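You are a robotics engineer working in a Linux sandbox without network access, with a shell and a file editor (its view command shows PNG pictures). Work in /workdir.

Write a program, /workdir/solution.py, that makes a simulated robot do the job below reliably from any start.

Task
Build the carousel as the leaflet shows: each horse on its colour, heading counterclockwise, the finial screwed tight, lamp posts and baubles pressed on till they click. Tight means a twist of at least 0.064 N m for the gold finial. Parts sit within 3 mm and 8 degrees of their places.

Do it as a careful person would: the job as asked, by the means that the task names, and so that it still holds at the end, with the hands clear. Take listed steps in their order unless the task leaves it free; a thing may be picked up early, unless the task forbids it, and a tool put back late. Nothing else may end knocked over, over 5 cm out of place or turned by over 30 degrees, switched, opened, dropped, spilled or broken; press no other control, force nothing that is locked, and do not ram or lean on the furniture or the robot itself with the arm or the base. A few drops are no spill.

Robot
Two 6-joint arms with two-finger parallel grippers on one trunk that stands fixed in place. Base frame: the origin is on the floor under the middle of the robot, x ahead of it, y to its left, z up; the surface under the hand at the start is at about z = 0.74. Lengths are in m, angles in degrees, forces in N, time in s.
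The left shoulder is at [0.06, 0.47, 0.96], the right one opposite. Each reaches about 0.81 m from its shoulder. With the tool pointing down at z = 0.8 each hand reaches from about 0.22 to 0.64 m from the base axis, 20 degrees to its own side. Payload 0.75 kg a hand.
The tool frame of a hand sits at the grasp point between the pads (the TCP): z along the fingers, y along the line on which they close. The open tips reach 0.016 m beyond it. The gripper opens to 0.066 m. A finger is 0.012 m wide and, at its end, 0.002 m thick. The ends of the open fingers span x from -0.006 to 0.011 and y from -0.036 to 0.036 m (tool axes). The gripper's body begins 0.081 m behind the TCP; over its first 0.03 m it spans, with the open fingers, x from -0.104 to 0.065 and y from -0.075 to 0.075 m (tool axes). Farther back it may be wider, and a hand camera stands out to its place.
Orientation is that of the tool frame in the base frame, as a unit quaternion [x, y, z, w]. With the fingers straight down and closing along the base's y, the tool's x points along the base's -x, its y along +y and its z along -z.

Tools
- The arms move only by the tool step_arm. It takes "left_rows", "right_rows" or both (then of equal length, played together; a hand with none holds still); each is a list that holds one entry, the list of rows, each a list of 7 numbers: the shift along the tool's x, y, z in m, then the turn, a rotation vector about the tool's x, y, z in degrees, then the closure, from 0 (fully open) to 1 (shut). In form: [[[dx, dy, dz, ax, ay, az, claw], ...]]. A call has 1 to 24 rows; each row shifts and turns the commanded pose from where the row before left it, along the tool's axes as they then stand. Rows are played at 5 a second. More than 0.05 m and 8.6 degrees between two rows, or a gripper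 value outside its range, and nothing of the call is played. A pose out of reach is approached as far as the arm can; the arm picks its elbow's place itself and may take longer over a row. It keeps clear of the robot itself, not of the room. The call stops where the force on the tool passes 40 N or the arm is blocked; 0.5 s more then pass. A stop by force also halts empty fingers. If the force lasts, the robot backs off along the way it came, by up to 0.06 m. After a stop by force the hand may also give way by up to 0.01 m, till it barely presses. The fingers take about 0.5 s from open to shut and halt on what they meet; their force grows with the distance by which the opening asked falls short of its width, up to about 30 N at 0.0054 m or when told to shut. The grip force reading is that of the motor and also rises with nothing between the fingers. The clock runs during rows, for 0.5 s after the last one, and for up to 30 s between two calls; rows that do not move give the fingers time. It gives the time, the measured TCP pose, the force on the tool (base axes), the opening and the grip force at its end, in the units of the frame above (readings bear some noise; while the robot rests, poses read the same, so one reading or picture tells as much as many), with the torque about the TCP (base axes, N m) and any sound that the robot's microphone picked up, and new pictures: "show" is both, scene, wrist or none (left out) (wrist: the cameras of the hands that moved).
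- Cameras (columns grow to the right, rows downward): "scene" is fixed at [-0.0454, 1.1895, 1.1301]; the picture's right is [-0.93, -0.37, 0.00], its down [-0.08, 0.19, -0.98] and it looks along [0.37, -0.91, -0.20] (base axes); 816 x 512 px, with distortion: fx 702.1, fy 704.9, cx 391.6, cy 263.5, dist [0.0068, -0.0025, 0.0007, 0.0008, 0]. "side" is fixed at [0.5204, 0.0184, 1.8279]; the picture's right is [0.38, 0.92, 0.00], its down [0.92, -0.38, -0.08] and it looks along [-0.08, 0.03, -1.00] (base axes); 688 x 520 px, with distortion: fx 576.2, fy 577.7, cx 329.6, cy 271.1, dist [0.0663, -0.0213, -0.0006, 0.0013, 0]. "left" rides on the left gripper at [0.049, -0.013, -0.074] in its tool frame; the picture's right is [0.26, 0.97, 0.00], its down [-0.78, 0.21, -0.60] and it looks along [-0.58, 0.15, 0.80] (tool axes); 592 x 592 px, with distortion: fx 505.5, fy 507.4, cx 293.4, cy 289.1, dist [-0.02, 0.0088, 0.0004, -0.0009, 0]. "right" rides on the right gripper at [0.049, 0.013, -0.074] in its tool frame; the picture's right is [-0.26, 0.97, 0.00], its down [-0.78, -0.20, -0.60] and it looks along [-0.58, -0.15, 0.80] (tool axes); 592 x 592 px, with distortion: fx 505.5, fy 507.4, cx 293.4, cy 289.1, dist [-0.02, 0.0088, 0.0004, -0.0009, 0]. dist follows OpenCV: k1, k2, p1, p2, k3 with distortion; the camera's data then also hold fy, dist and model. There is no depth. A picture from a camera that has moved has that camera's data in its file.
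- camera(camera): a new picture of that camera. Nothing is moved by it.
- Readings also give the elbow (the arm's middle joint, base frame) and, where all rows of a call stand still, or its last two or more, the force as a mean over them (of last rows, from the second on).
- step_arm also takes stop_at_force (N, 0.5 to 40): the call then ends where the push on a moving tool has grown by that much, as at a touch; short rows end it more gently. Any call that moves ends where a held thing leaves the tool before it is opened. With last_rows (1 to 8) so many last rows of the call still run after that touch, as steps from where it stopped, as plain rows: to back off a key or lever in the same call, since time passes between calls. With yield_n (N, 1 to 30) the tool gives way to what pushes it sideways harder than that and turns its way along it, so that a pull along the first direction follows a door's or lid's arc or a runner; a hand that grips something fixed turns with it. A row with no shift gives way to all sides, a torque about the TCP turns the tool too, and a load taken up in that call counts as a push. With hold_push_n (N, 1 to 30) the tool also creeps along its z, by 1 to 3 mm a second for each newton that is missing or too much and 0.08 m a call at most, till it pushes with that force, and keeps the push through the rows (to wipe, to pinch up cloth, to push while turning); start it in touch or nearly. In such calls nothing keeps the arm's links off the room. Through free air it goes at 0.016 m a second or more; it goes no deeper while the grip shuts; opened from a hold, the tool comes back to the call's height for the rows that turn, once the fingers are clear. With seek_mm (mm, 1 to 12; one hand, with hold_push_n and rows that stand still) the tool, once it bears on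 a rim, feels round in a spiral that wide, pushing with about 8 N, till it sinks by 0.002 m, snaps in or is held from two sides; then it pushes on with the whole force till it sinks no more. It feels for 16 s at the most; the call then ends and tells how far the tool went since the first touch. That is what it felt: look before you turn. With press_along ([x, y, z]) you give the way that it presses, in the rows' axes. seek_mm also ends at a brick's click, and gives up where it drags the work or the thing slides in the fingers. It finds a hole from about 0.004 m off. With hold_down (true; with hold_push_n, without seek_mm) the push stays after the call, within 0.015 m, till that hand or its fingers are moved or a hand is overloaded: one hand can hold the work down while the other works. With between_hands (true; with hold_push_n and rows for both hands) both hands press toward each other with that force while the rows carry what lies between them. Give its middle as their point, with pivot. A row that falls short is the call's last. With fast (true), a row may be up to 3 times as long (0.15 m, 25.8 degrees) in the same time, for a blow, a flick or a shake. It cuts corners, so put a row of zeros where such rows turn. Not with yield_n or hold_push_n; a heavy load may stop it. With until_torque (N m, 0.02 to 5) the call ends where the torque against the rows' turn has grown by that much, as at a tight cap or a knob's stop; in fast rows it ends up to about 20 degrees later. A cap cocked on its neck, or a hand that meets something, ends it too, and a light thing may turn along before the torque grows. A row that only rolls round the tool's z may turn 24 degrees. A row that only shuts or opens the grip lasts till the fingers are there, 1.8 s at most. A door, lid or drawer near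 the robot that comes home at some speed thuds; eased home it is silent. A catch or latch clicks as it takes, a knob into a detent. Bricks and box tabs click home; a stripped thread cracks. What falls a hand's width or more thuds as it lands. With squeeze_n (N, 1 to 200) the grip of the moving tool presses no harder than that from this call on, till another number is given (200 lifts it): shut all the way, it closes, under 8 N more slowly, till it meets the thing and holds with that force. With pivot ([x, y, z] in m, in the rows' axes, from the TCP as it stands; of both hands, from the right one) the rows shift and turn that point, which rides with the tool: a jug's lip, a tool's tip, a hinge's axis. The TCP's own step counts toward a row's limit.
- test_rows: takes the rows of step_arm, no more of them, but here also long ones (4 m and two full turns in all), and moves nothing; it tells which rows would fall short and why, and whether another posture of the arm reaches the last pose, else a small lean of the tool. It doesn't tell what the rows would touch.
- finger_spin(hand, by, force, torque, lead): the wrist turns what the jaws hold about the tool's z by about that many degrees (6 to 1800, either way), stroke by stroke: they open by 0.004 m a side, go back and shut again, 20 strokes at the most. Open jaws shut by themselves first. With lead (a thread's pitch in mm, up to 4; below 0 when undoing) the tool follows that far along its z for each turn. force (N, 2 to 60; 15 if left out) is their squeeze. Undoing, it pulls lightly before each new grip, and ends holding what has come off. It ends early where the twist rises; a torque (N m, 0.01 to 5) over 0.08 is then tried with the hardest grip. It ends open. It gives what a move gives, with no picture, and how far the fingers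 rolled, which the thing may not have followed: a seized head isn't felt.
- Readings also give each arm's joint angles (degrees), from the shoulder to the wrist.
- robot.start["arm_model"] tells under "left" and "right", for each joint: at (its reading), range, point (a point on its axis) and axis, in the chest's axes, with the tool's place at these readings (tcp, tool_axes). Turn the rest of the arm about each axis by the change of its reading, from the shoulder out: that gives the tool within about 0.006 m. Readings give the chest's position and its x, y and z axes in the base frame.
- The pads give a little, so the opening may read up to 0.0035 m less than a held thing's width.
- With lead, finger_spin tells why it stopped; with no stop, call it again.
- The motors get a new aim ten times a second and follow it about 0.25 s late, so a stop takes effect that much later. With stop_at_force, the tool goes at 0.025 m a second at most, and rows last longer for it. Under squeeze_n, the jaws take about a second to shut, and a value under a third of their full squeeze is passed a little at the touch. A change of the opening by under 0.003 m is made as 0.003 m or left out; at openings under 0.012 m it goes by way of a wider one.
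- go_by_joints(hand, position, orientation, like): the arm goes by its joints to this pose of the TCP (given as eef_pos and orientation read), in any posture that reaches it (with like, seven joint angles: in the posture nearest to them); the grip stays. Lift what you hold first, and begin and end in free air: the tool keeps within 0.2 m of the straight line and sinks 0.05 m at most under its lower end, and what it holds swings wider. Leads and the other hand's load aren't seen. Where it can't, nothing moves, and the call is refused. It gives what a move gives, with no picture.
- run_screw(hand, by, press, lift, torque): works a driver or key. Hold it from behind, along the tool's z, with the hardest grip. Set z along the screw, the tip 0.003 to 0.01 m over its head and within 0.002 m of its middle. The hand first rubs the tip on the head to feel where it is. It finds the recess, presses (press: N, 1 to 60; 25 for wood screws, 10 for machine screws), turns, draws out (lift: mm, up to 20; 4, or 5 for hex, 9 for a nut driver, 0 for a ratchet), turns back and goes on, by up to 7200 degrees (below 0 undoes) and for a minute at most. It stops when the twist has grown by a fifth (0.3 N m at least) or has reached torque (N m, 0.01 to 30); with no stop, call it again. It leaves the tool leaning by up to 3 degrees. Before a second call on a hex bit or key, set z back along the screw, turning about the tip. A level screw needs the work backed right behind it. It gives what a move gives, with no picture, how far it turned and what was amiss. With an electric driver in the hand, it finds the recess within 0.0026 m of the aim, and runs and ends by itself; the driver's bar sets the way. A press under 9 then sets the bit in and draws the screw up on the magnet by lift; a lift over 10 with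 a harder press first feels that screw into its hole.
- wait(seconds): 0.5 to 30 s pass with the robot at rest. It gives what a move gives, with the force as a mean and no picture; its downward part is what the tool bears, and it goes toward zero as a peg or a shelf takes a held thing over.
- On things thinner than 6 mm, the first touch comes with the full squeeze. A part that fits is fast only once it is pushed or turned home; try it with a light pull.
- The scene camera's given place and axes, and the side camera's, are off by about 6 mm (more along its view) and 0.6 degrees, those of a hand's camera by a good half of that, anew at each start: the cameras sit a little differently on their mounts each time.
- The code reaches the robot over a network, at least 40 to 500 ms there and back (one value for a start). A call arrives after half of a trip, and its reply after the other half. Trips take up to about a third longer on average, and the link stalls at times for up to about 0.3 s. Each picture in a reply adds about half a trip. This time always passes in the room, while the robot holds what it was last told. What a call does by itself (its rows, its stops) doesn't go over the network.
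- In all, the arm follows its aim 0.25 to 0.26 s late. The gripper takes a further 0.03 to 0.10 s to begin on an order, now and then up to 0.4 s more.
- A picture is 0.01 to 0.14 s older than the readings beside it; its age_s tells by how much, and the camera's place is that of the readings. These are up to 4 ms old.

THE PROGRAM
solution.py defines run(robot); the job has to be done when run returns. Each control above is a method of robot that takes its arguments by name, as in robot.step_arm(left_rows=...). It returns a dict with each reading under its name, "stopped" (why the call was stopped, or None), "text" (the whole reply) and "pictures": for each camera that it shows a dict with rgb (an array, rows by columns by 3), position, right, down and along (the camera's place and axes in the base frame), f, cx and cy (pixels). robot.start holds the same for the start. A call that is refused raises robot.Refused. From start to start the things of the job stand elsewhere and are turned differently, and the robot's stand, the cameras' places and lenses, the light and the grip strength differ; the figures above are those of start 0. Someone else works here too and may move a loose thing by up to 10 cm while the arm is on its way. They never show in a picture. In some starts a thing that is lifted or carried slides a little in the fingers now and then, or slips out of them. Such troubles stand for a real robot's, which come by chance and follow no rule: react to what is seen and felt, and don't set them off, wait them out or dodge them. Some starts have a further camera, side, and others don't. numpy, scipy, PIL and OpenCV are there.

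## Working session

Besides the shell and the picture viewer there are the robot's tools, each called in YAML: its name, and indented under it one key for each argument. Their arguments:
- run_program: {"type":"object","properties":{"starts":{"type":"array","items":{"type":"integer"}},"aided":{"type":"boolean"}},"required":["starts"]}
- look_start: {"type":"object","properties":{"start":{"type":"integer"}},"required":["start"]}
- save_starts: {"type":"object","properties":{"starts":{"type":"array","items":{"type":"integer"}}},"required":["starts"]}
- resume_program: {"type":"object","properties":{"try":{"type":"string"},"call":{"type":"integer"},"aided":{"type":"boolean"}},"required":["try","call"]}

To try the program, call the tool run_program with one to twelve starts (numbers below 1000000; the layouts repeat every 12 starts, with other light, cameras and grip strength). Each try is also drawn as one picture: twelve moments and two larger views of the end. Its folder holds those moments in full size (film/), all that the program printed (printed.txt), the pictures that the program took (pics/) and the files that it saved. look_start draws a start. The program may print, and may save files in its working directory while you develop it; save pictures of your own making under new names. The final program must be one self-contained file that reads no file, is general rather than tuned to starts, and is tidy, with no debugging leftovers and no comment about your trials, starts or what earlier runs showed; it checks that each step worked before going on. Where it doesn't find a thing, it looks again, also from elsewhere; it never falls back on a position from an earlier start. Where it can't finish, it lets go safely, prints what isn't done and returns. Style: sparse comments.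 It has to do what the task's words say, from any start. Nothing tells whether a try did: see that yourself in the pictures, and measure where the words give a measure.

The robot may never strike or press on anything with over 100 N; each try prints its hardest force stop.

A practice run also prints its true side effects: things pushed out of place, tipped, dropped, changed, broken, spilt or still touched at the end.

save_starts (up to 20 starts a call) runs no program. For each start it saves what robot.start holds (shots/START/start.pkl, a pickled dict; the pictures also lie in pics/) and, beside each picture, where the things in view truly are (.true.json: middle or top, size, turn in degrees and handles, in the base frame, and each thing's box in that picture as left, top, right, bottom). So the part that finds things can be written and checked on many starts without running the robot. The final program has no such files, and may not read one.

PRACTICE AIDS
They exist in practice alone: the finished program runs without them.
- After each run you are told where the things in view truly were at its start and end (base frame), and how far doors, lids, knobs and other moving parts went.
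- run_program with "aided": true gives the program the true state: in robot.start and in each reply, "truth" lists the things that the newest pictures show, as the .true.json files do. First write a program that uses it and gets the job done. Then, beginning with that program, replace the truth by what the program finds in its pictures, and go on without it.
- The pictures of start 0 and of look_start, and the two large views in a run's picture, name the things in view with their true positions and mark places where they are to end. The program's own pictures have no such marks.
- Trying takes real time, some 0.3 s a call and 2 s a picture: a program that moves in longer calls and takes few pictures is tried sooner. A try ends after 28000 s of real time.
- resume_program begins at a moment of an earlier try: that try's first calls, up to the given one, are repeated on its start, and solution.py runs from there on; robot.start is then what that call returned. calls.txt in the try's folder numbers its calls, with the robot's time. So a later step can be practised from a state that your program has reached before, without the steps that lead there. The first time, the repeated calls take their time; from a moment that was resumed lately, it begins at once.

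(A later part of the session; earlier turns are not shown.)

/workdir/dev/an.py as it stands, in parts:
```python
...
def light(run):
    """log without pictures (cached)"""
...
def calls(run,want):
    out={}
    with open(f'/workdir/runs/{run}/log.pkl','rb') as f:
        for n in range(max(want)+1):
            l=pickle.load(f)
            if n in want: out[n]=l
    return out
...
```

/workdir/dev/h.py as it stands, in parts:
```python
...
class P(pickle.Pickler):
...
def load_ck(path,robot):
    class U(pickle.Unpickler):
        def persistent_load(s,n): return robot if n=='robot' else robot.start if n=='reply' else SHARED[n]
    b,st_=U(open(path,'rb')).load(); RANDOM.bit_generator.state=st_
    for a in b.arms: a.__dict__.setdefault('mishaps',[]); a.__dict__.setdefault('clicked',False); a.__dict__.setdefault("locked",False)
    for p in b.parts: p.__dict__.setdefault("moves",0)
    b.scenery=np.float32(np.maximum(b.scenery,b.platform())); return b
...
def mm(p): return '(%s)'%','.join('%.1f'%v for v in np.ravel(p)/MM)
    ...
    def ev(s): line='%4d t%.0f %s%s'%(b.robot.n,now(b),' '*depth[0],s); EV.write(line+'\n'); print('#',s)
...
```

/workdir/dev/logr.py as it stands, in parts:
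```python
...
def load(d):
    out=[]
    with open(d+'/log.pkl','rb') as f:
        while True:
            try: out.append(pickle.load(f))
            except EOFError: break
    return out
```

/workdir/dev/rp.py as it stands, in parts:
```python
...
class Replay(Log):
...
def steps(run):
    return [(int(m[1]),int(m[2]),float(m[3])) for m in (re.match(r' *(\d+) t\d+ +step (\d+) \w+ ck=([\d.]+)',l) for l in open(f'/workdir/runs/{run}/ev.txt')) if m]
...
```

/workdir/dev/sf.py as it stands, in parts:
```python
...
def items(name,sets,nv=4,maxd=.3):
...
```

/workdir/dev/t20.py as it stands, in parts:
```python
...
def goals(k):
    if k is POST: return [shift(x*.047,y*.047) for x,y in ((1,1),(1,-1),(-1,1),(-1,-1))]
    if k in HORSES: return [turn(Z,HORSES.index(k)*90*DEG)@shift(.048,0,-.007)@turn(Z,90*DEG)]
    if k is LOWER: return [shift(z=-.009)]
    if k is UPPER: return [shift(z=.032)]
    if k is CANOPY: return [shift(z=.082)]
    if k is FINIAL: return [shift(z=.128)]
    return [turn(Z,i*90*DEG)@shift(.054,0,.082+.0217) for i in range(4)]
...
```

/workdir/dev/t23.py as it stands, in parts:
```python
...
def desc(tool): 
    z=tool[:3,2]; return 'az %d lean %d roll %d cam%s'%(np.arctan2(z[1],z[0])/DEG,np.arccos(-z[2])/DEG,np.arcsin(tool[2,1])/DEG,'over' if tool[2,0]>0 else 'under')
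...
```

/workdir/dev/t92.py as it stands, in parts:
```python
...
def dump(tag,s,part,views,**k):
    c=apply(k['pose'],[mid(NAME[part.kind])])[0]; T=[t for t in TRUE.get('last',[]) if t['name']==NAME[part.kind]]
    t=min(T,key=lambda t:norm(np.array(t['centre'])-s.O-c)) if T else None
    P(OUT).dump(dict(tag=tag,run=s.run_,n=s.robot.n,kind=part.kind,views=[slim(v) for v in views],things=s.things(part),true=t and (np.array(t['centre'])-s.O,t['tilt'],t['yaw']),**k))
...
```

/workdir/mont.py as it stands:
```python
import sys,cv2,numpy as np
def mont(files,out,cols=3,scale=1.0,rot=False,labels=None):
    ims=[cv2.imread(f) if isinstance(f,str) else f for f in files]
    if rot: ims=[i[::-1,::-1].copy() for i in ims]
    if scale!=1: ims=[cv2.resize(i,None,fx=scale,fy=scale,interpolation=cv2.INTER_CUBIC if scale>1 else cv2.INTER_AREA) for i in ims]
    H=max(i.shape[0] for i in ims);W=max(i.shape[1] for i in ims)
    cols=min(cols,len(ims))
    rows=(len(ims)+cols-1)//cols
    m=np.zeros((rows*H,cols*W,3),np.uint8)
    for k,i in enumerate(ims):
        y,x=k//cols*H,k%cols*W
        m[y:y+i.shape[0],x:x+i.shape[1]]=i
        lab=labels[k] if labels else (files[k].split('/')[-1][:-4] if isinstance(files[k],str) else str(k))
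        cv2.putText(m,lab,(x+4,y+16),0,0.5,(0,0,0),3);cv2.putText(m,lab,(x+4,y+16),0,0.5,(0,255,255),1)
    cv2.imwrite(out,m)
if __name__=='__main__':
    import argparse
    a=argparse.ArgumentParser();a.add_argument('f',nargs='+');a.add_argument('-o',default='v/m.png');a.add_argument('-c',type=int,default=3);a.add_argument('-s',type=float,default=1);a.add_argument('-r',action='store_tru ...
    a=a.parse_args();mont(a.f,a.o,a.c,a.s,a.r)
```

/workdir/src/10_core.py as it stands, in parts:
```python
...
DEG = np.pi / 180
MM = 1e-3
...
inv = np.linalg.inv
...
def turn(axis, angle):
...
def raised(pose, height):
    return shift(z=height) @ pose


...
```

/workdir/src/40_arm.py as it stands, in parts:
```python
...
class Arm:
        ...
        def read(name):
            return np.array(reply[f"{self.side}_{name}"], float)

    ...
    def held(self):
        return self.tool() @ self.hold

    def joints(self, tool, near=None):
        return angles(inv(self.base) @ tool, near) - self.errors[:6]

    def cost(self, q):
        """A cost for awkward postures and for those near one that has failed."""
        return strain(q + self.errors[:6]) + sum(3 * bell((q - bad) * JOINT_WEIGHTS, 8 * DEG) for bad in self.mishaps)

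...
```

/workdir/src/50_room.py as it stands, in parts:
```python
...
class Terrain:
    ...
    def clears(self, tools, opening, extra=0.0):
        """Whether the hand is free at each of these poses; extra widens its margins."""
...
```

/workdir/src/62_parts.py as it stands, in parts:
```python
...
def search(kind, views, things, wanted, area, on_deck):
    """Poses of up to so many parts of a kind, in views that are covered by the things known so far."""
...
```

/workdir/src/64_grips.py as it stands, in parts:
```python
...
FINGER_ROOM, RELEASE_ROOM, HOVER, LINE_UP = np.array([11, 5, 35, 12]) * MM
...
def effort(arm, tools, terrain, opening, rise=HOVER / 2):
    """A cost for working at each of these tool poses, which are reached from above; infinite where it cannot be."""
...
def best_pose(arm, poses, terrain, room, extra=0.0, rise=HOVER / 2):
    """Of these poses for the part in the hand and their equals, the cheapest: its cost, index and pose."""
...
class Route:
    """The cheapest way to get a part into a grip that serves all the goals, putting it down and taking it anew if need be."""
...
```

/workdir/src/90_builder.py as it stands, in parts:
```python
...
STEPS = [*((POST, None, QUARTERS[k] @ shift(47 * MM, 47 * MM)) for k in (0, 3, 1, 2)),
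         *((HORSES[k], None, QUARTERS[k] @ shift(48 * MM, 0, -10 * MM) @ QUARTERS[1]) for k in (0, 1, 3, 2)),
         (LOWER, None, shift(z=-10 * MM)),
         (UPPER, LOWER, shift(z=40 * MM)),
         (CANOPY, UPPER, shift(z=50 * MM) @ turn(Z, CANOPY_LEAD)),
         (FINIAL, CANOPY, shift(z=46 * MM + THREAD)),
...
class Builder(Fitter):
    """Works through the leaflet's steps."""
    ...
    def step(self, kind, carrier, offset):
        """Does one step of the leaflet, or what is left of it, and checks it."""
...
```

```bash
cd /workdir; cat src/66_raking.py; grep -n "def desc" -A6 dev/x.py; sed -n '/def sight/,/def seek/p' src/70_bench.py
```

```text
# ---------------------------------------------------------------- pushing parts out of corners

PUSH_LENGTHS = np.array([12, 22, 34]) * MM
PUSH_GRID = combos(range(-84, 85, 4), range(-240, 241, 4)).T * MM
RAKE_GAP, RAKE_LIFT, RUN_UP, ROLL_ON = np.array([4, 3, 22, 7]) * MM
RAKE_HALVES = np.array([8, 5]) * MM
RAKE_CORNERS = np.c_[combos((-8, 8), (-5, 5), [0]), combos((-2, 2), (-2, 2), [15]), combos((-22, 22), (-6, 6), [30])].T * MM


class Raking:
    """Plans the pushes that bring a part to where a hand gets at it, from every spot near it.

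    A bauble goes where it is pushed; the other parts roll square to their axis or slide along it."""

    def __init__(self, part, arms, terrain):
        self.part, self.terrain = part, terrain
        points = apply(part.pose, part.shape.points[:150])
        self.body = points - np.r_[part.middle[:2], points[:, 2].min()]
        spots = part.middle[:2] + PUSH_GRID[np.argsort(norm(PUSH_GRID, axis=1))]
        spots = np.c_[spots, ground(spots)]
        free = self.free(np.float32(spots[:, None]) + np.float32(self.body * (1, 1, 0.75) + (0, 0, 2.5 * MM)), 0)[1]
        self.spots = spots[np.r_[True, free[1:] & (spots[1:, 2] < 0)]]
        self.axle = part.kind is not BAUBLE and abs(part.pose[2, 2]) < 0.8
        self.headings = np.arctan2(*part.pose[1::-1, 2]) * self.axle + np.arange(0, 360, 90 if self.axle else 15) * DEG
        self.ahead = turn(Z, self.headings)[:, None, :3, 0]
        self.backs = RAKE_GAP - (self.body @ self.ahead[:, 0].T).min(0)
        distance = np.min([norm(self.spots[:, :2] - arm.base[:2, 3], axis=1) for arm in arms], 0)
        ends, tolls = self.outcomes((np.maximum(distance - 0.72, 0) / 0.02) ** 2)
        blocked = np.where(self.roomy(), 0, np.inf)
        self.worth = 10 * distance + 25 * ~self.easy(arms)
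        for _ in range(16):
            self.costs = tolls + self.worth[ends].mean(0)
            self.worth = np.minimum(self.worth, (self.costs + blocked).min((1, 2)))

    def free(self, points, margin):
        """For each set of points, whether it is free from above, and whether it is free at least under the wind-up key."""
        above = self.terrain.height(points, margin) < points[..., 2]
        by_key = (points[..., 2] < KEY_SPOT[2]) & (norm(points[..., :2] - KEY_SPOT[:2], axis=-1) < 17 * MM)
        return above.all(-1), (above | by_key & (norm(points[..., :2], axis=-1) > DECK_RADIUS + margin)).all(-1)

    def outcomes(self, remoteness):
        """For each stray, spot, heading and length of a push the spot where it ends, and what the push costs."""
        spots, tree = self.spots[:, None, None], cKDTree(self.spots[:, :2])
        strays = np.array([-1, 0, 1])[:, None, None, None]
        ways = turn(Z, self.headings[:, None] + strays * (6 if self.axle else 13) * DEG)[..., :2, 0]
        aims = spots[..., :2] + ways * (PUSH_LENGTHS + ROLL_ON * (strays == 0))[..., None]
        rubs, ends = tree.query(aims)
        rubs += tree.query((spots[..., :2] + aims[1]) / 2)[0]
        perched = (ground(spots[:, 0] + self.body[self.body[:, 2] < 1.5 * MM]) != self.spots[:, 2:]).mean(1)
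        tolls = np.maximum(rubs - 5.6 * MM, 0) / (2 * MM) + (4 * perched + remoteness)[ends]
        tolls += 12 * (ground(aims) < spots[..., 2]) + 30 * (self.spots[ends, 2] > spots[..., 2])
        return ends, 1 + tolls.mean(0)

    def rakes(self, heading, quarter, aside):
        """Poses of the rake behind a part at the origin, and whether it would meet the part from there."""
        broad = quarter % 2
        poses = turn(Z, self.headings[heading]) @ shift(-self.backs[heading] - RAKE_HALVES[broad], aside * MM, RAKE_LIFT)
        meets = np.abs(aside) * MM < RAKE_HALVES[1 - broad] - 2.5 * MM + 15 * MM * self.axle * (heading % 2)
        return poses @ turn(Z, quarter * 90 * DEG), meets

    def roomy(self):
        """For each spot, heading and length, whether there is room for the corners of the rake."""
        roomy = np.zeros((len(self.spots), len(self.headings), len(PUSH_LENGTHS)), bool)
        stations = np.r_[-RUN_UP, -RUN_UP / 2, 0, PUSH_LENGTHS + RAKE_GAP][:, None, None]
        for heading, quarter, aside in itertools.product(range(len(self.headings)), (0, 1), (-15, -5, 0, 5, 15)):
            pose, meets = self.rakes(heading, quarter, aside)
            if meets:
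                path = np.float32(stations * self.ahead[heading] + apply(pose, RAKE_CORNERS))
                above, free = self.free(np.float32(self.spots[:, None, None]) + path, 4.5 * MM)
                entry = above[:, 2] | above[:, 0] & free[:, 1] & free[:, 2]
                roomy[:, heading] |= entry[:, None] & np.logical_and.accumulate(free[:, 3:], 1)
        return roomy

    def easy(self, arms):
        """For each spot, whether a hand would get at the part there."""
        offsets = self.spots - self.spots[0]
        probes = offsets[(np.abs(wrap(offsets[:, :2], 12 * MM)) < MM).all(1)]
        good = np.zeros(len(probes), bool)
        turns = attitudes(self.headings[0] / DEG + np.arange(0, 360, 22.5), (20, 35, 47), (0, 180))
        for arm, (tools, opening, costs) in itertools.product(arms, odd_grips(self.part, turns, [10.5])):
            costs = costs + effort(arm, shift(*probes[~good].T)[:, None] @ tools, self.terrain, opening)
            good[~good] = costs.min(1) < 3.5
        return good[cKDTree(probes).query(offsets, 2)[1]].all(1)

    def pushes(self, rake):
        """The best next pushes with the foot of the shape `rake`: its first and last poses, the part's shift, the costs."""
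        options = combos(range(len(self.headings)), range(len(PUSH_LENGTHS)), range(4), (0, 1), (-15, -5, -2, 0, 2, 5, 15))
        heading, length, quarter, run_up, aside = options.astype(int)
        poses, meets = self.rakes(heading, quarter, aside)
        stations = np.linspace(-RUN_UP * run_up, PUSH_LENGTHS[length] + RAKE_GAP, 6, axis=1)
        paths = shift(*(self.spots[0] + stations[..., None] * self.ahead[heading]).T).swapaxes(0, 1) @ poses[:, None]
        costs = 4 * self.costs[0, heading, length] + 0.8 * (1 - quarter % 2) + 0.1 * np.abs(aside) + 0.5 * run_up
        costs[~meets] = np.inf
        outline = np.float32(np.r_[rake.vertices, rake.points[:150]])
        for margin, penalty in ((1.5 * MM, np.inf), (3 * MM, 8)):
            good = np.flatnonzero(np.isfinite(costs))
            above, free = self.free(apply(np.float32(paths[good]), outline), margin)
            costs[good[~(above[:, 0] & free.all(1))]] += penalty
        best = np.arange(0, len(costs), 14) + costs.reshape(-1, 14).argmin(1)
        best = best[np.argsort(costs[best])[:min(np.isfinite(costs[best]).sum(), 36)]]
        return paths[best][:, [0, -1]], self.ahead[heading[best], 0] * PUSH_LENGTHS[length[best], None], costs[best]
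42:def desc(tool): 
43-    z=tool[:3,2]; return 'az %d lean %d roll %d cam%s'%(np.arctan2(z[1],z[0])/DEG,np.arccos(-z[2])/DEG,np.arcsin(tool[2,1])/DEG,'over' if tool[2,0]>0 else 'under')
44-def checkpoint(b,tag):
45-    S=dict(layout=b.layout,O=b.O,parts=[(p.pose,p.fitted) for p in b.parts],arms=[(a.aim,a.bias,a.claw,a.hold,a.part and b.parts.index(a.part),a.run) for a in b.arms],n=b.robot.n)
46-    pickle.dump(S,open(f'/workdir/dev/ck_{b.layout}_{tag}.pkl','wb')); print('CHECKPOINT',tag,b.robot.n)
47-def restore(robot,cls,s,tag):
48-    sys.stdout=open('out.txt','w',buffering=1)
    def sight(self, part, views, least=0.4):
        """Sets a part's pose right by close views."""
        kind, things = part.kind, self.things(part)
        self.single_out(part, views)
        near = climb(part.shape, part.pose[None], views)[0][0]
        fits = [refine(kind, start, views, things, anchored(kind, start, RESTING_SPREAD), (12, 7, 4, 3, 2))
                for start in (part.pose, near, *look_alikes(kind, near))]
        pose, quality = best_fit([(fits[0][0], fits[0][1] + 0.04), *fits])
        if quality < least:
            part.state = MISSING
            raise Trouble(f"the {kind.name} is not where it was")
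        part.pose = right_way_round(kind, facing(kind.period * (kind not in COLUMNS), part.pose, pose), views)
        part.state = LOOSE

    def review(self, views):
        """Counts those loose parts as missing whose places these views show without them."""
        for part in self.those(LOOSE):
            near = [view for view in views if view.holds(view.project(apply(part.pose, part.shape.points[:20]))).all()]
            for view in near:
                view.cover(self.things(part))
            near = [view for view in near if view.shows(view.project(apply(part.pose, part.shape.points[:40]))).mean() > 0.7]
            if near and likeness(part.shape, climb(part.shape, part.pose[None], near[:3])[0][:1], near[:3])[0] < 0.15:
                part.state = MISSING

    def survey(self):
        """Calibrates the arms and finds the parts and the things around them."""
        views = []
        for arm in self.arms:
            views += self.calibrate(arm) + self.sweep(arm, SWEEPS[0])
        self.map_bench(views)
        if self.those(MISSING):
            self.map_bench(views + [view for arm in self.arms for view in self.sweep(arm, SWEEPS[1])])

    def map_bench(self, views):
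        self.seek(views, [CANOPY])
        self.map_scenery(views)
        self.seek(views)

    def find(self):
        """Looks for the missing parts: about where they were, then all over the bench."""
        views = []
        for part in self.those(MISSING):
            if part.state == MISSING and part.pose is not None:
                spot = np.r_[part.middle[:2], ground(part.middle)]
                near = self.look_round(self.nearer(spot), [(spot, 0.25, unit(DOWN + (x, y, 0)))
                                                           for x, y in ((-0.2, 0), (0.3, 0.6), (0.3, -0.6))])
                self.review(near)
                with suppress(Trouble):
                    self.sight(part, near, 0.6)
                self.seek(near)
                views += near
        for spots in SWEEPS:
            if self.those(MISSING):
                views += [view for arm in self.arms for view in self.sweep(arm, spots)]
                self.review(views)
                self.seek(views)
```

```bash
cd /workdir; awk '$1>=503 && $1<=514 || $1>=563 && $1<=570 || $1>=660 && $1<=667' runs/042_start192/out.txt | cut -c1-200; ls runs/042_start192 | head -40 | tr '\n' ' '; cat dev/pm.py
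```

```text
503 t879 lift/n3 r op2.7 g32 F[-1.  0. -5.] part [-225.3 -147.1  -15.1] tilt [-0.5 -0.3]
504 t880 send/n3 r op2.7 g31 F[ 3.  4. -3.] part [-225.1 -148.3  -15.4] tilt [0.  0.1]
505 t880 look/n3 r op2.7 g31 F[ 4.  4. -2.] part [-225.  -148.3  -15.4] tilt [0.  0.1]
506 t883 land/n3 r op2.7 g31 F[-6. -4.  2.] part [-227.7 -149.1  -44.7] tilt [0.3 0.1]
507 t885 land/n3 r op2.7 g31 F[-6. -4.  3.] part [-223.4 -150.8  -44.6] tilt [0.1 0.3]
508 t887 land/n3 r op2.7 g31 F[-6. -4.  4.] part [-225.7 -150.1  -48.3] tilt [-0.2 -0. ]
509 t888 slacken/n3 r op2.7 g31 F[ 3.  4. -3.] tool [-222.7 -156.    39.1]
510 t890 let_go/n3 r op14.7 g0 F[ 3.  2. -3.] tool [-222.8 -156.3   38.9]
511 t891 lift/n3 r op14.7 g0 F[-1. -0. -5.] tool [-222.3 -156.    77.9]
512 t894 open_wide/n3 r op65.7 g0 F[ 0.  0. -5.] tool [-222.3 -156.    78. ]
513 t895 send/n3 r op65.7 g0 F[0. 1. 3.] tool [-203.8 -184.8   69.6]
514 t896 look/n3 r op65.7 g0 F[0. 2. 2.] tool [-204.2 -184.9   69.5]
563 t971 look/n3 r op2.7 g31 F[ 4.  4. -4.] part [-193.7 -302.4  -12.6] tilt [-0.2 -0.4]
564 t974 land/n3 r op2.7 g31 F[1. 1. 4.] part [-199.1 -302.7  -45.8] tilt [0.1 0.5]
565 t976 land/n3 r op2.7 g31 F[0. 3. 4.] part [-198.4 -299.7  -43. ] tilt [0.3 0.1]
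566 t978 land/n3 r op2.7 g31 F[0. 3. 3.] part [-197.6 -300.6  -48. ] tilt [ 0.2 -0.2]
567 t979 slacken/n3 r op2.7 g31 F[ 1.  2. -6.] tool [-200.8 -303.8   42. ]
568 t980 let_go/n3 r op14.7 g0 F[ 0.  1. -4.] tool [-200.7 -303.7   42.1]
569 t982 lift/n3 r op14.7 g0 F[ 1.  1. -7.] tool [-199.4 -305.    79.9]
570 t985 open_wide/n3 r op65.7 g0 F[ 1.  2. -6.] tool [-199.6 -304.3   81. ]
660 t1127 look/n3 r op2.7 g31 F[-6. -6.  4.] part [-176.8  -16.4  -16. ] tilt [-0.1  0.1]
661 t1129 land/n3 r op2.7 g31 F[-6. -6.  3.] part [-178.4  -14.3  -44.3] tilt [ 0.  -0.1]
662 t1131 land/n3 r op2.7 g32 F[-6. -6.  4.] part [-176.3  -18.1  -43.4] tilt [-0.1  0.5]
663 t1134 land/n3 r op2.7 g31 F[-6. -6.  5.] part [-177.1  -15.3  -49.3] tilt [0.2 0. ]
664 t1134 slacken/n3 r op2.7 g31 F[ 1.  2. -3.] tool [-175.4  -23.5   38.6]
665 t1136 let_go/n3 r op14.7 g0 F[ 1.  3. -2.] tool [-175.5  -23.5   38.6]
666 t1137 lift/n3 r op14.7 g0 F[ 7.  7. -6.] tool [-174.6  -22.9   75.2]
667 t1140 open_wide/n3 r op65.4 g0 F[ 4.  4. -5.] tool [-174.9  -23.5   74.5]
calls.txt ck_0125.1.pkl ck_0234.4.pkl ck_0446.4.pkl ck_0571.5.pkl ck_0657.6.pkl ck_0782.7.pkl ck_0801.5.pkl ck_0831.6.pkl ck_0908.7.pkl ck_1002.4.pkl ck_1067.3.pkl ck_1155.5.pkl ck_1216.3.pkl ck_1270.6.pkl ck_1323.0.pkl ck_1349.1.pkl ck_1375.0.pkl ev.txt film film.png log.pkl o0079.jpg o0087.jpg o0102.jpg o0105.jpg o0115.jpg o0125.jpg o0131.jpg o0143.jpg o0152.jpg o0167.jpg o0170.jpg o0180.jpg o0189.jpg o0204.jpg o0207.jpg o0217.jpg o0224.jpg o0238.jpg import sys,glob,cv2,numpy as np
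run=sys.argv[1]; size=int(sys.argv[2]); cols=int(sys.argv[3]); ims=[]
for n in sys.argv[4].split(','):
    f=glob.glob(f'/workdir/runs/{run}/pics/{int(n):03d}_*.png')[0]; im=cv2.resize(cv2.imread(f),(size,size),interpolation=cv2.INTER_AREA)
    cv2.putText(im,f.split('/')[-1][:-4],(4,16),0,.5,(0,255,255),1); ims.append(im)
while len(ims)%cols: ims.append(0*ims[0])
cv2.imwrite('/workdir/dev/v/m.png',np.vstack([np.hstack(ims[i:i+cols]) for i in range(0,len(ims),cols)]))
```

```bash
cd /workdir; cat dev/logr.py | head -40; ls runs/042_start192 | grep -v "^o0\|^ck_" | tr '\n' ' '; python3 - <<'E'
import sys; sys.path.insert(0,'/workdir/dev')
from logr import load
L=load('/workdir/runs/042_start198') if 0 else None
E
grep -ln "put_down" dev/t1[0-3]*.py
```

```text
import pickle,time
class Log:
    def __init__(s,robot):
        s._r=robot; s.Refused=robot.Refused; s.start=robot.start; s._f=open('log.pkl','wb'); s.n=0
        pickle.dump(('start',{},robot.start,time.time()),s._f); s._f.flush()
    def __getattr__(s,name):
        f=getattr(s._r,name)
        def g(**k):
            s.n+=1
            try: r=f(**k)
            except s.Refused as e: pickle.dump(("refused",k,None,time.time()),s._f); print("REFUSED",name,str(e)[:160]); raise
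            pickle.dump((name,k,r,time.time()),s._f); s._f.flush(); return r
        return g
def load(d):
    out=[]
    with open(d+'/log.pkl','rb') as f:
        while True:
            try: out.append(pickle.load(f))
            except EOFError: break
    return out
calls.txt ev.txt film film.png log.pkl out.txt pics printed.txt solution.py dev/t112.py
dev/t115.py
dev/t120.py
dev/t121.py
```

```bash
cd /workdir; cat dev/t121.py; cat dev/t120.py | head -50
```

```text
from an import *
import glob,os,re
rows=[]
for d in sorted(glob.glob('/workdir/runs/038_*')):
    if not os.path.exists(d+'/log.pkl'): continue
    run=d.split('/')[-1]; L=light(run); O=np.array([.525,Y0.get(int(run.split('start')[1])%12,0),.79]); held=None; out=[l for l in open(d+'/out.txt') if l.split() and l.split()[0].isdigit()]
    ev=[l for l in open(d+'/ev.txt')]
    for i,l in enumerate(ev):
        w=l.split()
        if len(w)<4: continue
        if w[2]=='grasp': held=w[3]; g=l.split(')')[1].strip(); gz=eval(w[4])[2]; g0=int(w[0])
        if w[2]=='put_down' and held[-1]=='H' and w[4]=='tilt0':
            n=int(w[0]); lg=[int(o.split()[0]) for o in out if 'let_go' in o and n<int(o.split()[0])<n+25]
            if not lg: continue
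            m=lg[0]; name=held[:-1]+' horse'; side=[k for k in L[m][1] if 'rows' in k][0][:-5]
            for k in range(m,len(L)):
                r=L[k][2]; T=[t for t in (r and r.get('pictures') and r.get('truth') or []) if t['name']==name]
                if T: break
            if not T: continue
            fh=[x for x in ev[i:i+4] if 'feel_hold' in x]
            mm_=re.search(r'true-\((.*?)\) tilt(\d+) yaw(-?\d+) vs tilt(\d+) yaw(-?\d+)',fh[0]) if fh else None
            if not mm_: continue
            yaw=int(mm_[5])*DEG; R=turn(Z,-yaw)[:3,:3]
            p=[np.array(L[j][2][side+'_eef_pos']) for j in range(m-3,m+2)]
            tool=Rotation.from_quat(L[m][2][side+'_orientation']).as_matrix()
            part=[np.array(re.search(r'part \[(.*?)\]',o)[1].split(),float) for o in out if int(o.split()[0]) in(m-3,m-2) and 'part [' in o]
            rows.append((T[0]['tilt']>10,run[:3]+' '+run[9:],m,'lying' if gz<-25 else 'stood',n-g0,np.round(R@tool[:,2],1),np.round(R@tool[:,1],1),mm(R@(p[1]-p[0])),part[-1][2]-eval(w[3])[2] if part else None,mm_[1],mm_[2],mm_[4],mm(R@(np.array(T[0]['centre'])-O-np.array(eval(w[3]))*MM)),T[0]['tilt'],L[m-1][2][side+'_opening']))
print(len(rows))
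for j,r in enumerate(rows):
    if r[0] or j%8==0: print(*[('%.1f'%x if isinstance(x,np.floating) else x) for x in r])
for key in('lying','stood'): print(key,sum(r[3]==key for r in rows),sum(r[0] for r in rows if r[3]==key))
s=np.array([[float(x) for x in r[7][1:-1].split(',')] for r in rows]); f=np.array([r[0] for r in rows])
print(np.percentile(norm(s[~f,:2],axis=1),[10,50,90]),norm(s[f,:2],axis=1).round(1))
from an import *
import glob
tot=0
for d in sorted(glob.glob('/workdir/runs/038_*')):
    if not __import__('os').path.exists(d+'/log.pkl'): continue
    run=d.split('/')[-1]; L=light(run); O=builder(run).O; held=None; out=[l for l in open(d+'/out.txt') if l.split() and l.split()[0].isdigit()]
    for l in open(d+'/ev.txt'):
        w=l.split()
        if len(w)<4: continue
        if w[2]=='grasp': held=w[3]; g=l.split(')')[1].strip()
        if w[2]=='put_down' and held[-1]=='H' and w[4]=='tilt0':
            n=int(w[0]); lg=[int(o.split()[0]) for o in out if 'let_go' in o and n<int(o.split()[0])<n+25]
            if not lg: continue
            m=lg[0]; name=held[:-1]+' horse'; side=[k for k in L[m][1] if 'rows' in k][0][:-5]
            for k in range(m,len(L)):
                r=L[k][2]; T=[t for t in (r and r.get('pictures') and r.get('truth') or []) if t['name']==name]
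                if T: break
            if not T: continue
            tot+=1
            p=[np.array(L[j][2][side+'_eef_pos']) for j in range(m-3,m+2)]
            if T[0]['tilt']>10 or tot%6==0: print('FELL' if T[0]['tilt']>10 else '    ',run[:3],run[9:],m,k-m,g,' '.join(mm(b-a) for a,b in zip(p,p[1:])),mm(np.array(T[0]['centre'])-O-np.array(eval(w[3]))*MM))
print(tot)
```

```bash
cd /workdir/dev; ls ../runs/*/log.pkl | cut -d/ -f3 | cut -c1-3 | uniq -c | tr '\n' ' '; cat > t141.py <<'E'
from an import *
import glob,os,re
rows=[]
for d in sorted(glob.glob('/workdir/runs/03[89]_*')+glob.glob('/workdir/runs/04[12]_*')):
    if not os.path.exists(d+'/log.pkl'): continue
    run=d.split('/')[-1]; ev=[l for l in open(d+'/ev.txt')]
    L=None; O=np.array([.525,Y0.get(int(run.split('start')[1])%12,0),.79]); held=None; out=[l for l in open(d+'/out.txt') if l.split() and l.split()[0].isdigit()]
    for i,l in enumerate(ev):
        w=l.split()
        if len(w)<4: continue
        if w[2]=='grasp': held=w[3]; gz=eval(w[4])[2]; g0=int(w[0])
        if w[2]=='put_down' and held[-1]=='H' and w[4]=='tilt0':
            L=L or light(run)
            n=int(w[0]); lg=[int(o.split()[0]) for o in out if 'let_go' in o and n<int(o.split()[0])<n+35]
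            if not lg: continue
            m=lg[0]; name=held[:-1]+' horse'; side=[k for k in L[m][1] if 'rows' in k][0][:-5]
            for k in range(m,len(L)):
                r=L[k][2]; T=[t for t in (r and r.get('pictures') and r.get('truth') or []) if t['name']==name]
                if T: break
            if not T: continue
            fh=[x for x in ev[i:i+4] if 'feel_hold' in x]
            mm_=re.search(r'true-\((.*?)\) tilt(\d+) yaw(-?\d+) vs tilt(\d+) yaw(-?\d+)',fh[0]) if fh else None
            if not mm_: continue
            yaw=int(mm_[5])*DEG; R=turn(Z,-yaw)[:3,:3]
            p=[np.array(L[j][2][side+'_eef_pos']) for j in range(m-2,m+2)]
            tool=Rotation.from_quat(L[m][2][side+'_orientation']).as_matrix(); t0=Rotation.from_quat(L[m-2][2][side+'_orientation']).as_matrix()
            o=[o for o in out if int(o.split()[0])==m-2 and 'part [' in o]
            if not o: continue
            part=np.array(re.search(r'part \[(.*?)\]',o[0])[1].split(),float)
            err=np.array(eval(mm_[1])); rot=R@Rotation.from_matrix(tool@t0.T).as_rotvec()/DEG
            rows.append((T[0]['tilt']>10,'%s %s %4d %s z%s y%s gap%.1f slack%s rot%s err%s t%s/%s end%s t%d'%(run[1:3],run[9:],m,'L' if gz<-25 else 'S',np.round(R@tool[:,2],1),np.round(R@tool[:,1],1)[:2],part[2]+50+err[2],mm(R@(p[1]-p[0])),np.round(rot[:2],1),mm(R@err*MM),mm_[2],mm_[4],mm((R@(np.array(T[0]['centre'])-O-part*MM))[:2]),T[0]['tilt']),part[2]+50+err[2]+(p[1]-p[0])[2]/MM,abs(R@tool[:,1])[0]))
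print(len(rows),sum(r[0] for r in rows))
for r in rows:
    if r[0]: print('FELL',r[1])
pickle.dump(rows,open('t141.pkl','wb'))
print('ok gap/closing:',' '.join('%.1f/%.1f'%(r[2],r[3]) for r in sorted(rows,key=lambda r:r[2]) if not r[0]))
print('fell gap/closing:',' '.join('%.1f/%.1f'%(r[2],r[3]) for r in sorted(rows,key=lambda r:r[2]) if r[0]))
E
timeout 570 python3 t141.py
```

```text
      2 005       3 007       3 008       2 009       2 011       1 012       3 013       2 014       4 015       3 016       1 017       1 018       1 019      12 031      12 032      12 033      12 037      12 038      12 039      12 041      12 042 95 11
FELL 38 162  183 S z[ 0.7 -0.1 -0.7] y[0.2 1. ] gap0.6 slack(0.0,-0.4,0.1) rot[-0.   0.1] err(5.5,-0.5,-2.2) t6/4 end(59.4,-39.9) t90
FELL 38 164  133 S z[ 0.5  0.1 -0.8] y[ 0.3 -1. ] gap0.4 slack(0.1,-0.1,0.1) rot[-0.1  0.2] err(1.2,1.5,0.3) t0/6 end(28.2,-17.3) t90
FELL 38 165  154 S z[ 0.1  1.  -0.2] y[-1.   0.1] gap0.8 slack(0.0,0.0,0.0) rot[ 0.1 -0. ] err(-0.7,2.3,-0.2) t0/1 end(-12.1,-32.7) t90
FELL 39 168  303 S z[ 0.1  0.7 -0.7] y[ 1. -0.] gap0.8 slack(0.4,-0.1,-0.1) rot[-0.1 -0. ] err(-0.5,3.9,0.4) t6/0 end(-19.9,-26.0) t90
FELL 39 174  163 S z[ 0.6 -0.1 -0.8] y[0.2 1. ] gap1.2 slack(0.2,0.4,0.1) rot[-0.1  0.1] err(5.7,0.4,-2.6) t12/10 end(30.3,-1.6) t73
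FELL 42 192  211 S z[-0.5  0.4 -0.8] y[-0.7 -0.7] gap0.3 slack(0.0,0.0,0.0) rot[ 0. -0.] err(-0.4,1.1,-0.5) t1/0 end(87.3,-56.5) t90
FELL 42 192  510 S z[-0.7 -0.3 -0.6] y[-0.4  0.9] gap0.9 slack(-0.3,0.1,-0.1) rot[0.1 0. ] err(0.5,0.2,-0.8) t0/0 end(23.9,2.3) t73
FELL 42 192  568 S z[-0.7 -0.5 -0.5] y[ 0.6 -0.8] gap1.4 slack(0.5,0.1,-0.9) rot[ 0.2 -0.2] err(-1.3,0.2,-0.6) t1/0 end(27.4,0.9) t73
FELL 42 192  665 S z[-1.  -0.1 -0.1] y[ 0.1 -1. ] gap0.2 slack(-0.1,-0.2,0.2) rot[0.1 0.1] err(-4.7,0.7,-0.5) t1/6 end(12.7,-0.1) t73
FELL 42 198  178 S z[-0.4  0.4 -0.8] y[0.7 0.7] gap-0.4 slack(-0.1,-0.1,0.0) rot[0. 0.] err(0.2,-1.1,-1.7) t1/0 end(48.1,-15.2) t73
FELL 42 202  209 S z[ 0.7 -0.1 -0.7] y[-0.2 -1. ] gap1.0 slack(0.2,0.2,0.3) rot[0.  0.2] err(3.6,-0.2,-5.3) t6/0 end(32.5,-2.1) t73
ok gap/closing: -0.6/0.2 -0.5/0.9 -0.4/0.7 -0.3/0.5 -0.3/0.5 -0.3/0.2 -0.3/0.8 -0.3/0.8 -0.2/0.1 -0.2/0.3 -0.2/0.9 -0.2/0.8 -0.2/0.1 -0.1/1.0 -0.1/0.8 -0.1/0.1 -0.1/0.9 -0.1/0.6 -0.0/0.9 -0.0/0.1 -0.0/0.1 -0.0/0.2 -0.0/0.1 -0.0/0.8 -0.0/0.0 -0.0/0.0 0.0/1.0 0.0/1.0 0.0/0.4 0.1/0.4 0.1/0.0 0.1/0.7 0.2/1.0 0.2/0.7 0.2/0.7 0.2/0.5 0.2/0.8 0.2/0.9 0.2/0.9 0.2/1.0 0.3/0.1 0.3/0.2 0.3/1.0 0.3/0.9 0.4/1.0 0.4/0.6 0.5/0.5 0.5/0.1 0.5/0.7 0.6/0.4 0.6/0.1 0.6/0.9 0.6/0.8 0.7/0.0 0.7/0.7 0.7/0.4 0.7/0.8 0.8/0.6 0.9/0.9 0.9/0.7 0.9/1.0 0.9/0.8 0.9/0.9 0.9/1.0 0.9/0.3 0.9/0.8 0.9/0.7 1.0/0.2 1.0/1.0 1.1/1.0 1.2/0.9 1.2/0.2 1.2/0.7 1.4/0.8 1.4/0.5 1.4/0.2 1.6/0.8 1.6/1.0 1.6/0.8 1.6/0.7 1.7/0.2 1.9/0.1 2.1/0.9 3.0/0.4
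fell gap/closing: -0.4/0.7 0.3/0.7 0.4/0.1 0.5/0.6 0.5/0.3 0.7/0.2 0.7/1.0 0.8/1.0 0.8/0.4 1.3/0.2 1.3/0.2
```

```bash
cd /workdir/dev; cat rp.py; cat an.py | head -30; df -h /workdir | tail -1
```

```text
"""replays a run's logged replies through the code that made it (SRC=src_bakNN), from a step's checkpoint"""
from an import *
class End(BaseException): pass
class Replay(Log):
    class Refused(Exception): pass
    def __init__(s,run,n):
        s.f=open(f'/workdir/runs/{run}/log.pkl','rb')
        for i in range(n+1):
            l=pickle.load(s.f)
            if l[2]: s.start=l[2]
        s.n=n
    def __getattr__(s,name):
        def g(**k):
            try: l=pickle.load(s.f)
            except EOFError: raise End('eof')
            s.n+=1
            if l[0]=='refused': raise s.Refused()
            if l[0]!=name or set(l[1])!=set(k): raise End('diverged at %d'%s.n)
            if l[2].get('truth') and l[2].get('pictures'): TRUE['last']=l[2]['truth']
            return l[2]
        return g
def steps(run):
    return [(int(m[1]),int(m[2]),float(m[3])) for m in (re.match(r' *(\d+) t\d+ +step (\d+) \w+ ck=([\d.]+)',l) for l in open(f'/workdir/runs/{run}/ev.txt')) if m]
def replay(run,which):
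    for n,i,t in steps(run):
        if i in which:
            r=Replay(run,n); b=load_ck('/workdir/runs/%s/ck_%06.1f.pkl'%(run,t),r); b.run_=run
            try: b.step(*STEPS[i])
            except End as e: print(run,i,e)
            except Trouble as e: pass
from h import *
import glob,re
class L0(Log):
    def __init__(s): s.start={}
def light(run):
    """log without pictures (cached)"""
    f=f'/workdir/runs/{run}/light.pkl'
    import os
    if not os.path.exists(f):
        out=[]
        with open(f'/workdir/runs/{run}/log.pkl','rb') as g:
            while True:
                try: l=pickle.load(g)
                except Exception: break
                if l[2]: l[2]['pictures']={k:None for k in l[2].get('pictures') or {}}
                out.append(l)
        pickle.dump(out,open(f,'wb'))
    return pickle.load(open(f,'rb'))
def builder(run,t=0):
    f=[f for f in sorted(glob.glob(f'/workdir/runs/{run}/ck_*')) ]; g=[x for x in f if float(x.split('ck_')[1][:-4])<=t+.5] or f[:1]
    return load_ck(g[-1],L0())
def calls(run,want):
    out={}
    with open(f'/workdir/runs/{run}/log.pkl','rb') as f:
        for n in range(max(want)+1):
            l=pickle.load(f)
            if n in want: out[n]=l
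    return out
def views(run,ns,b=None):
    C=calls(run,ns); b=b or builder(run,C[ns[0]][2]['time_s']); V=[]
/dev/vda        252G   40G   42G  49% /
```

```bash
cd /workdir/dev; cat > t142.py <<'E'
import os; os.environ['SRC']='src_bak19'
from rp import *
import lib
_R=lib.Route.__init__
G={}
def R(s,part,goals,arms,terrain):
    _R(s,part,goals,arms,terrain); G.update(goals=goals,terrain=terrain,route=s)
    hold=inv(s.tool)@part.pose
    print('route %.1f'%s.cost,s.arm.side,desc(s.tool),'goals',[mm(g[:3,3]) for g in goals],'yaw %.0f'%(np.arctan2(goals[0][1,0],goals[0][0,0])/DEG),'planned',effort(s.arm,goals@inv(hold),terrain,9*MM,22*MM),'worth %.1f'%s.worth.min(),'q',np.round(s.arm.joints(goals@inv(hold))/DEG))
lib.Route.__init__=R
_g=Builder.grasp
def g(s,arm,*a):
    r=_g(s,arm,*a)
    if r:
        t=G['goals']@inv(arm.hold); T=G['terrain']
        print('  held',effort(arm,t,T,arm.opening+5*MM,22*MM),arm.cost(arm.joints(t)),arm.cost(arm.joints(raised(t,22*MM))),T.clears(t,7.7*MM),'onward',best_pose(arm,G['route'].places,T,FINGER_ROOM,G['route'].worth)[0],np.round((arm.joints(t)+arm.errors[:6])/DEG))
    return r
Builder.grasp=g
run='042_start192'
for n,i,t in steps(run):
    if t in (831.6,908.7,1067.3,1216.3):
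        print('---',t)
        r=Replay(run,n); b=load_ck('/workdir/runs/%s/ck_%06.1f.pkl'%(run,t),r)
        try: b.step(*STEPS[i])
        except End as e: print(run,i,e)
        except Trouble as e: print(e)
E
timeout 570 python3 t142.py 2>&1 | tr -s ' ' | awk '{printf "%s%s", $0, (/\]\]$/||!/\[\[/)?"\n":""}'
```

```text
--- 831.6
route 6.6 right az -102 lean 0 roll 0 camunder goals ['(152.8,-124.0,-47.0)', '(149.3,-108.4,-47.0)'] yaw -168 planned [inf inf] worth 6.6 q [[ 35. 73. 11. 3. 93. 119.] [ 36. 73. 11. 3. 93. 120.]]
 held [inf inf] [inf inf] [inf inf] [ True True] onward 6.583151026877199 [[ 35. 73. 11. 0. 95. 121.] [ 36. 73. 11. 0. 95. 122.]]
route 3.6 right az 119 lean 54 roll 0 camover goals ['(152.8,-124.0,-47.0)', '(149.3,-108.4,-47.0)'] yaw -168 planned [2.78 3.5 ] worth 6.6 q [[ 33. 65. 40. 22. 19. 155.] [ 35. 68. 35. 17. 21. 161.]]
 held [2.84 inf] [2.31 inf] [1.74 2.28] [ True True] onward 6.583151026877198 [[ 34. 65. 39. 19. 22. 158.] [ 35. 68. 34. 14. 24. 163.]]
route 3.6 right az 119 lean 54 roll 0 camover goals ['(152.8,-124.0,-47.0)', '(149.3,-108.4,-47.0)'] yaw -168 planned [2.78 3.5 ] worth 6.6 q [[ 33. 65. 40. 22. 19. 155.] [ 35. 68. 35. 17. 21. 161.]]
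the white horse is not where it was
--- 908.7
route 5.4 right az -14 lean 61 roll 0 camunder goals ['(152.8,-124.0,-47.0)', '(149.3,-108.4,-47.0)'] yaw -168 planned [4.22 5.34] worth 6.6 q [[ 31. 65. 45. 64. 16. -71.] [ 32. 67. 41. 58. 16. -63.]]
 held [4.2 5.31] [3.34 4.23] [2.88 3.62] [ True True] onward 6.583151026877195 [[ 31. 65. 45. 61. 18. -69.] [ 33. 67. 41. 55. 18. -61.]]
route 8.9 right az 0 lean 0 roll 0 camover goals ['(155.7,-114.2,-47.0)', '(149.8,-99.3,-47.0)'] yaw -158 planned [inf inf] worth 8.9 q [[ 35. 73. 11. 3. 93. -167.] [ 37. 73. 11. 3. 93. -166.]]
the pink horse is not where it was
--- 1067.3
route 8.4 right az 59 lean 25 roll 0 camover goals ['(155.7,-114.2,-47.0)', '(149.8,-99.3,-47.0)'] yaw -158 planned [inf inf] worth 8.4 q [[ 41. 74. 11. -16. 76. -131.] [ 42. 74. 11. -16. 77. -130.]]
 held [inf inf] [inf inf] [inf inf] [ True True] onward 8.448537289125605 [[ 41. 74. 11. -19. 79. -129.] [ 42. 74. 11. -19. 79. -128.]]
route 5.4 right az 67 lean 75 roll 0 camunder goals ['(155.7,-114.2,-47.0)', '(149.8,-99.3,-47.0)'] yaw -158 planned [4.08 5.11] worth 8.4 q [[ 38. 67. 51. 41. -18. -37.] [ 40. 68. 48. 49. -18. -44.]]
 held [4.3 inf] [3.36 inf] [3.13 3.35] [ True True] onward 8.448523169923112 [[ 38. 67. 50. 38. -15. -35.] [ 40. 68. 47. 47. -15. -43.]]
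route 5.4 right az 97 lean 75 roll 0 camunder goals ['(155.7,-114.2,-47.0)', '(149.8,-99.3,-47.0)'] yaw -158 planned [4.08 5.11] worth 8.4 q [[ 38. 67. 51. 41. -18. -37.] [ 40. 68. 48. 49. -18. -44.]]
the purple horse is not where it was
--- 1216.3
route 5.5 right az 97 lean 74 roll 0 camunder goals ['(155.7,-114.2,-47.0)', '(149.8,-99.3,-47.0)'] yaw -158 planned [4.08 5.11] worth 8.4 q [[ 38. 67. 51. 41. -18. -37.] [ 40. 68. 48. 49. -18. -44.]]
 held [4.2 inf] [3.3 inf] [3.01 3.25] [ True True] onward 8.448523169923112 [[ 39. 67. 50. 40. -16. -36.] [ 40. 69. 47. 48. -16. -44.]]
route 5.4 right az 97 lean 75 roll 0 camunder goals ['(155.7,-114.2,-47.0)', '(149.8,-99.3,-47.0)'] yaw -158 planned [4.08 5.11] worth 8.4 q [[ 38. 67. 51. 41. -18. -37.] [ 40. 68. 48. 49. -18. -44.]]
the white horse is not where it was
```

```bash
cd /workdir; python3 - <<'E'
import cv2,numpy as np,glob,re
import sys; sys.path.insert(0,'dev')
from an import calls
C=calls('042_start192',[454,465,698,709])
cv2.imwrite('dev/v/m.png',np.hstack([cv2.resize(C[n][2]['pictures']['right']['rgb'][...,::-1],(330,330),interpolation=cv2.INTER_AREA) for n in C]))
from collections import Counter
c=Counter()
for f in sorted(glob.glob('runs/03[3789]_*/ev.txt')+glob.glob('runs/042_*/ev.txt')):
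    L=open(f).read().split('\n')
    for i,l in enumerate(L):
        m=re.search(r'grasp (\w+) .* op(\d+)',l)
        if m:
            kind=('horse' if m[1][-1]=='H' else m[1])+('57' if m[2]=='57' else ''); res='ok'
            for x in L[i+1:i+6]:
                if re.search(' grasp \w+ \(|put_down|line_up|feel_hold|find',x) and 'TROUBLE' not in x: break
                t=re.search('TROUBLE .*(falls short|slipped|missed|not where|brought|no way|stopped).* @.*grasp',x)
                if t: res=t[1]; break
            c[kind,res]+=1
for k in sorted({k for k,_ in c}): print(k,{r:n for (kk,r),n in c.items() if kk==k})
E
```

```text
bauble {'ok': 367, 'slipped': 3, 'falls short': 5, 'not where': 4}
canopy {'ok': 49, 'falls short': 2}
finial {'ok': 59, 'not where': 1, 'falls short': 4}
horse {'ok': 340, 'falls short': 9, 'not where': 20}
lower {'ok': 86, 'slipped': 2, 'falls short': 1}
post {'ok': 492, 'not where': 13, 'falls short': 2, 'slipped': 7}
post57 {'ok': 40, 'falls short': 3, 'not where': 1, 'slipped': 2}
upper {'ok': 47, 'slipped': 2, 'not where': 1}<stdin>:15: SyntaxWarning: invalid escape sequence '\w'
```

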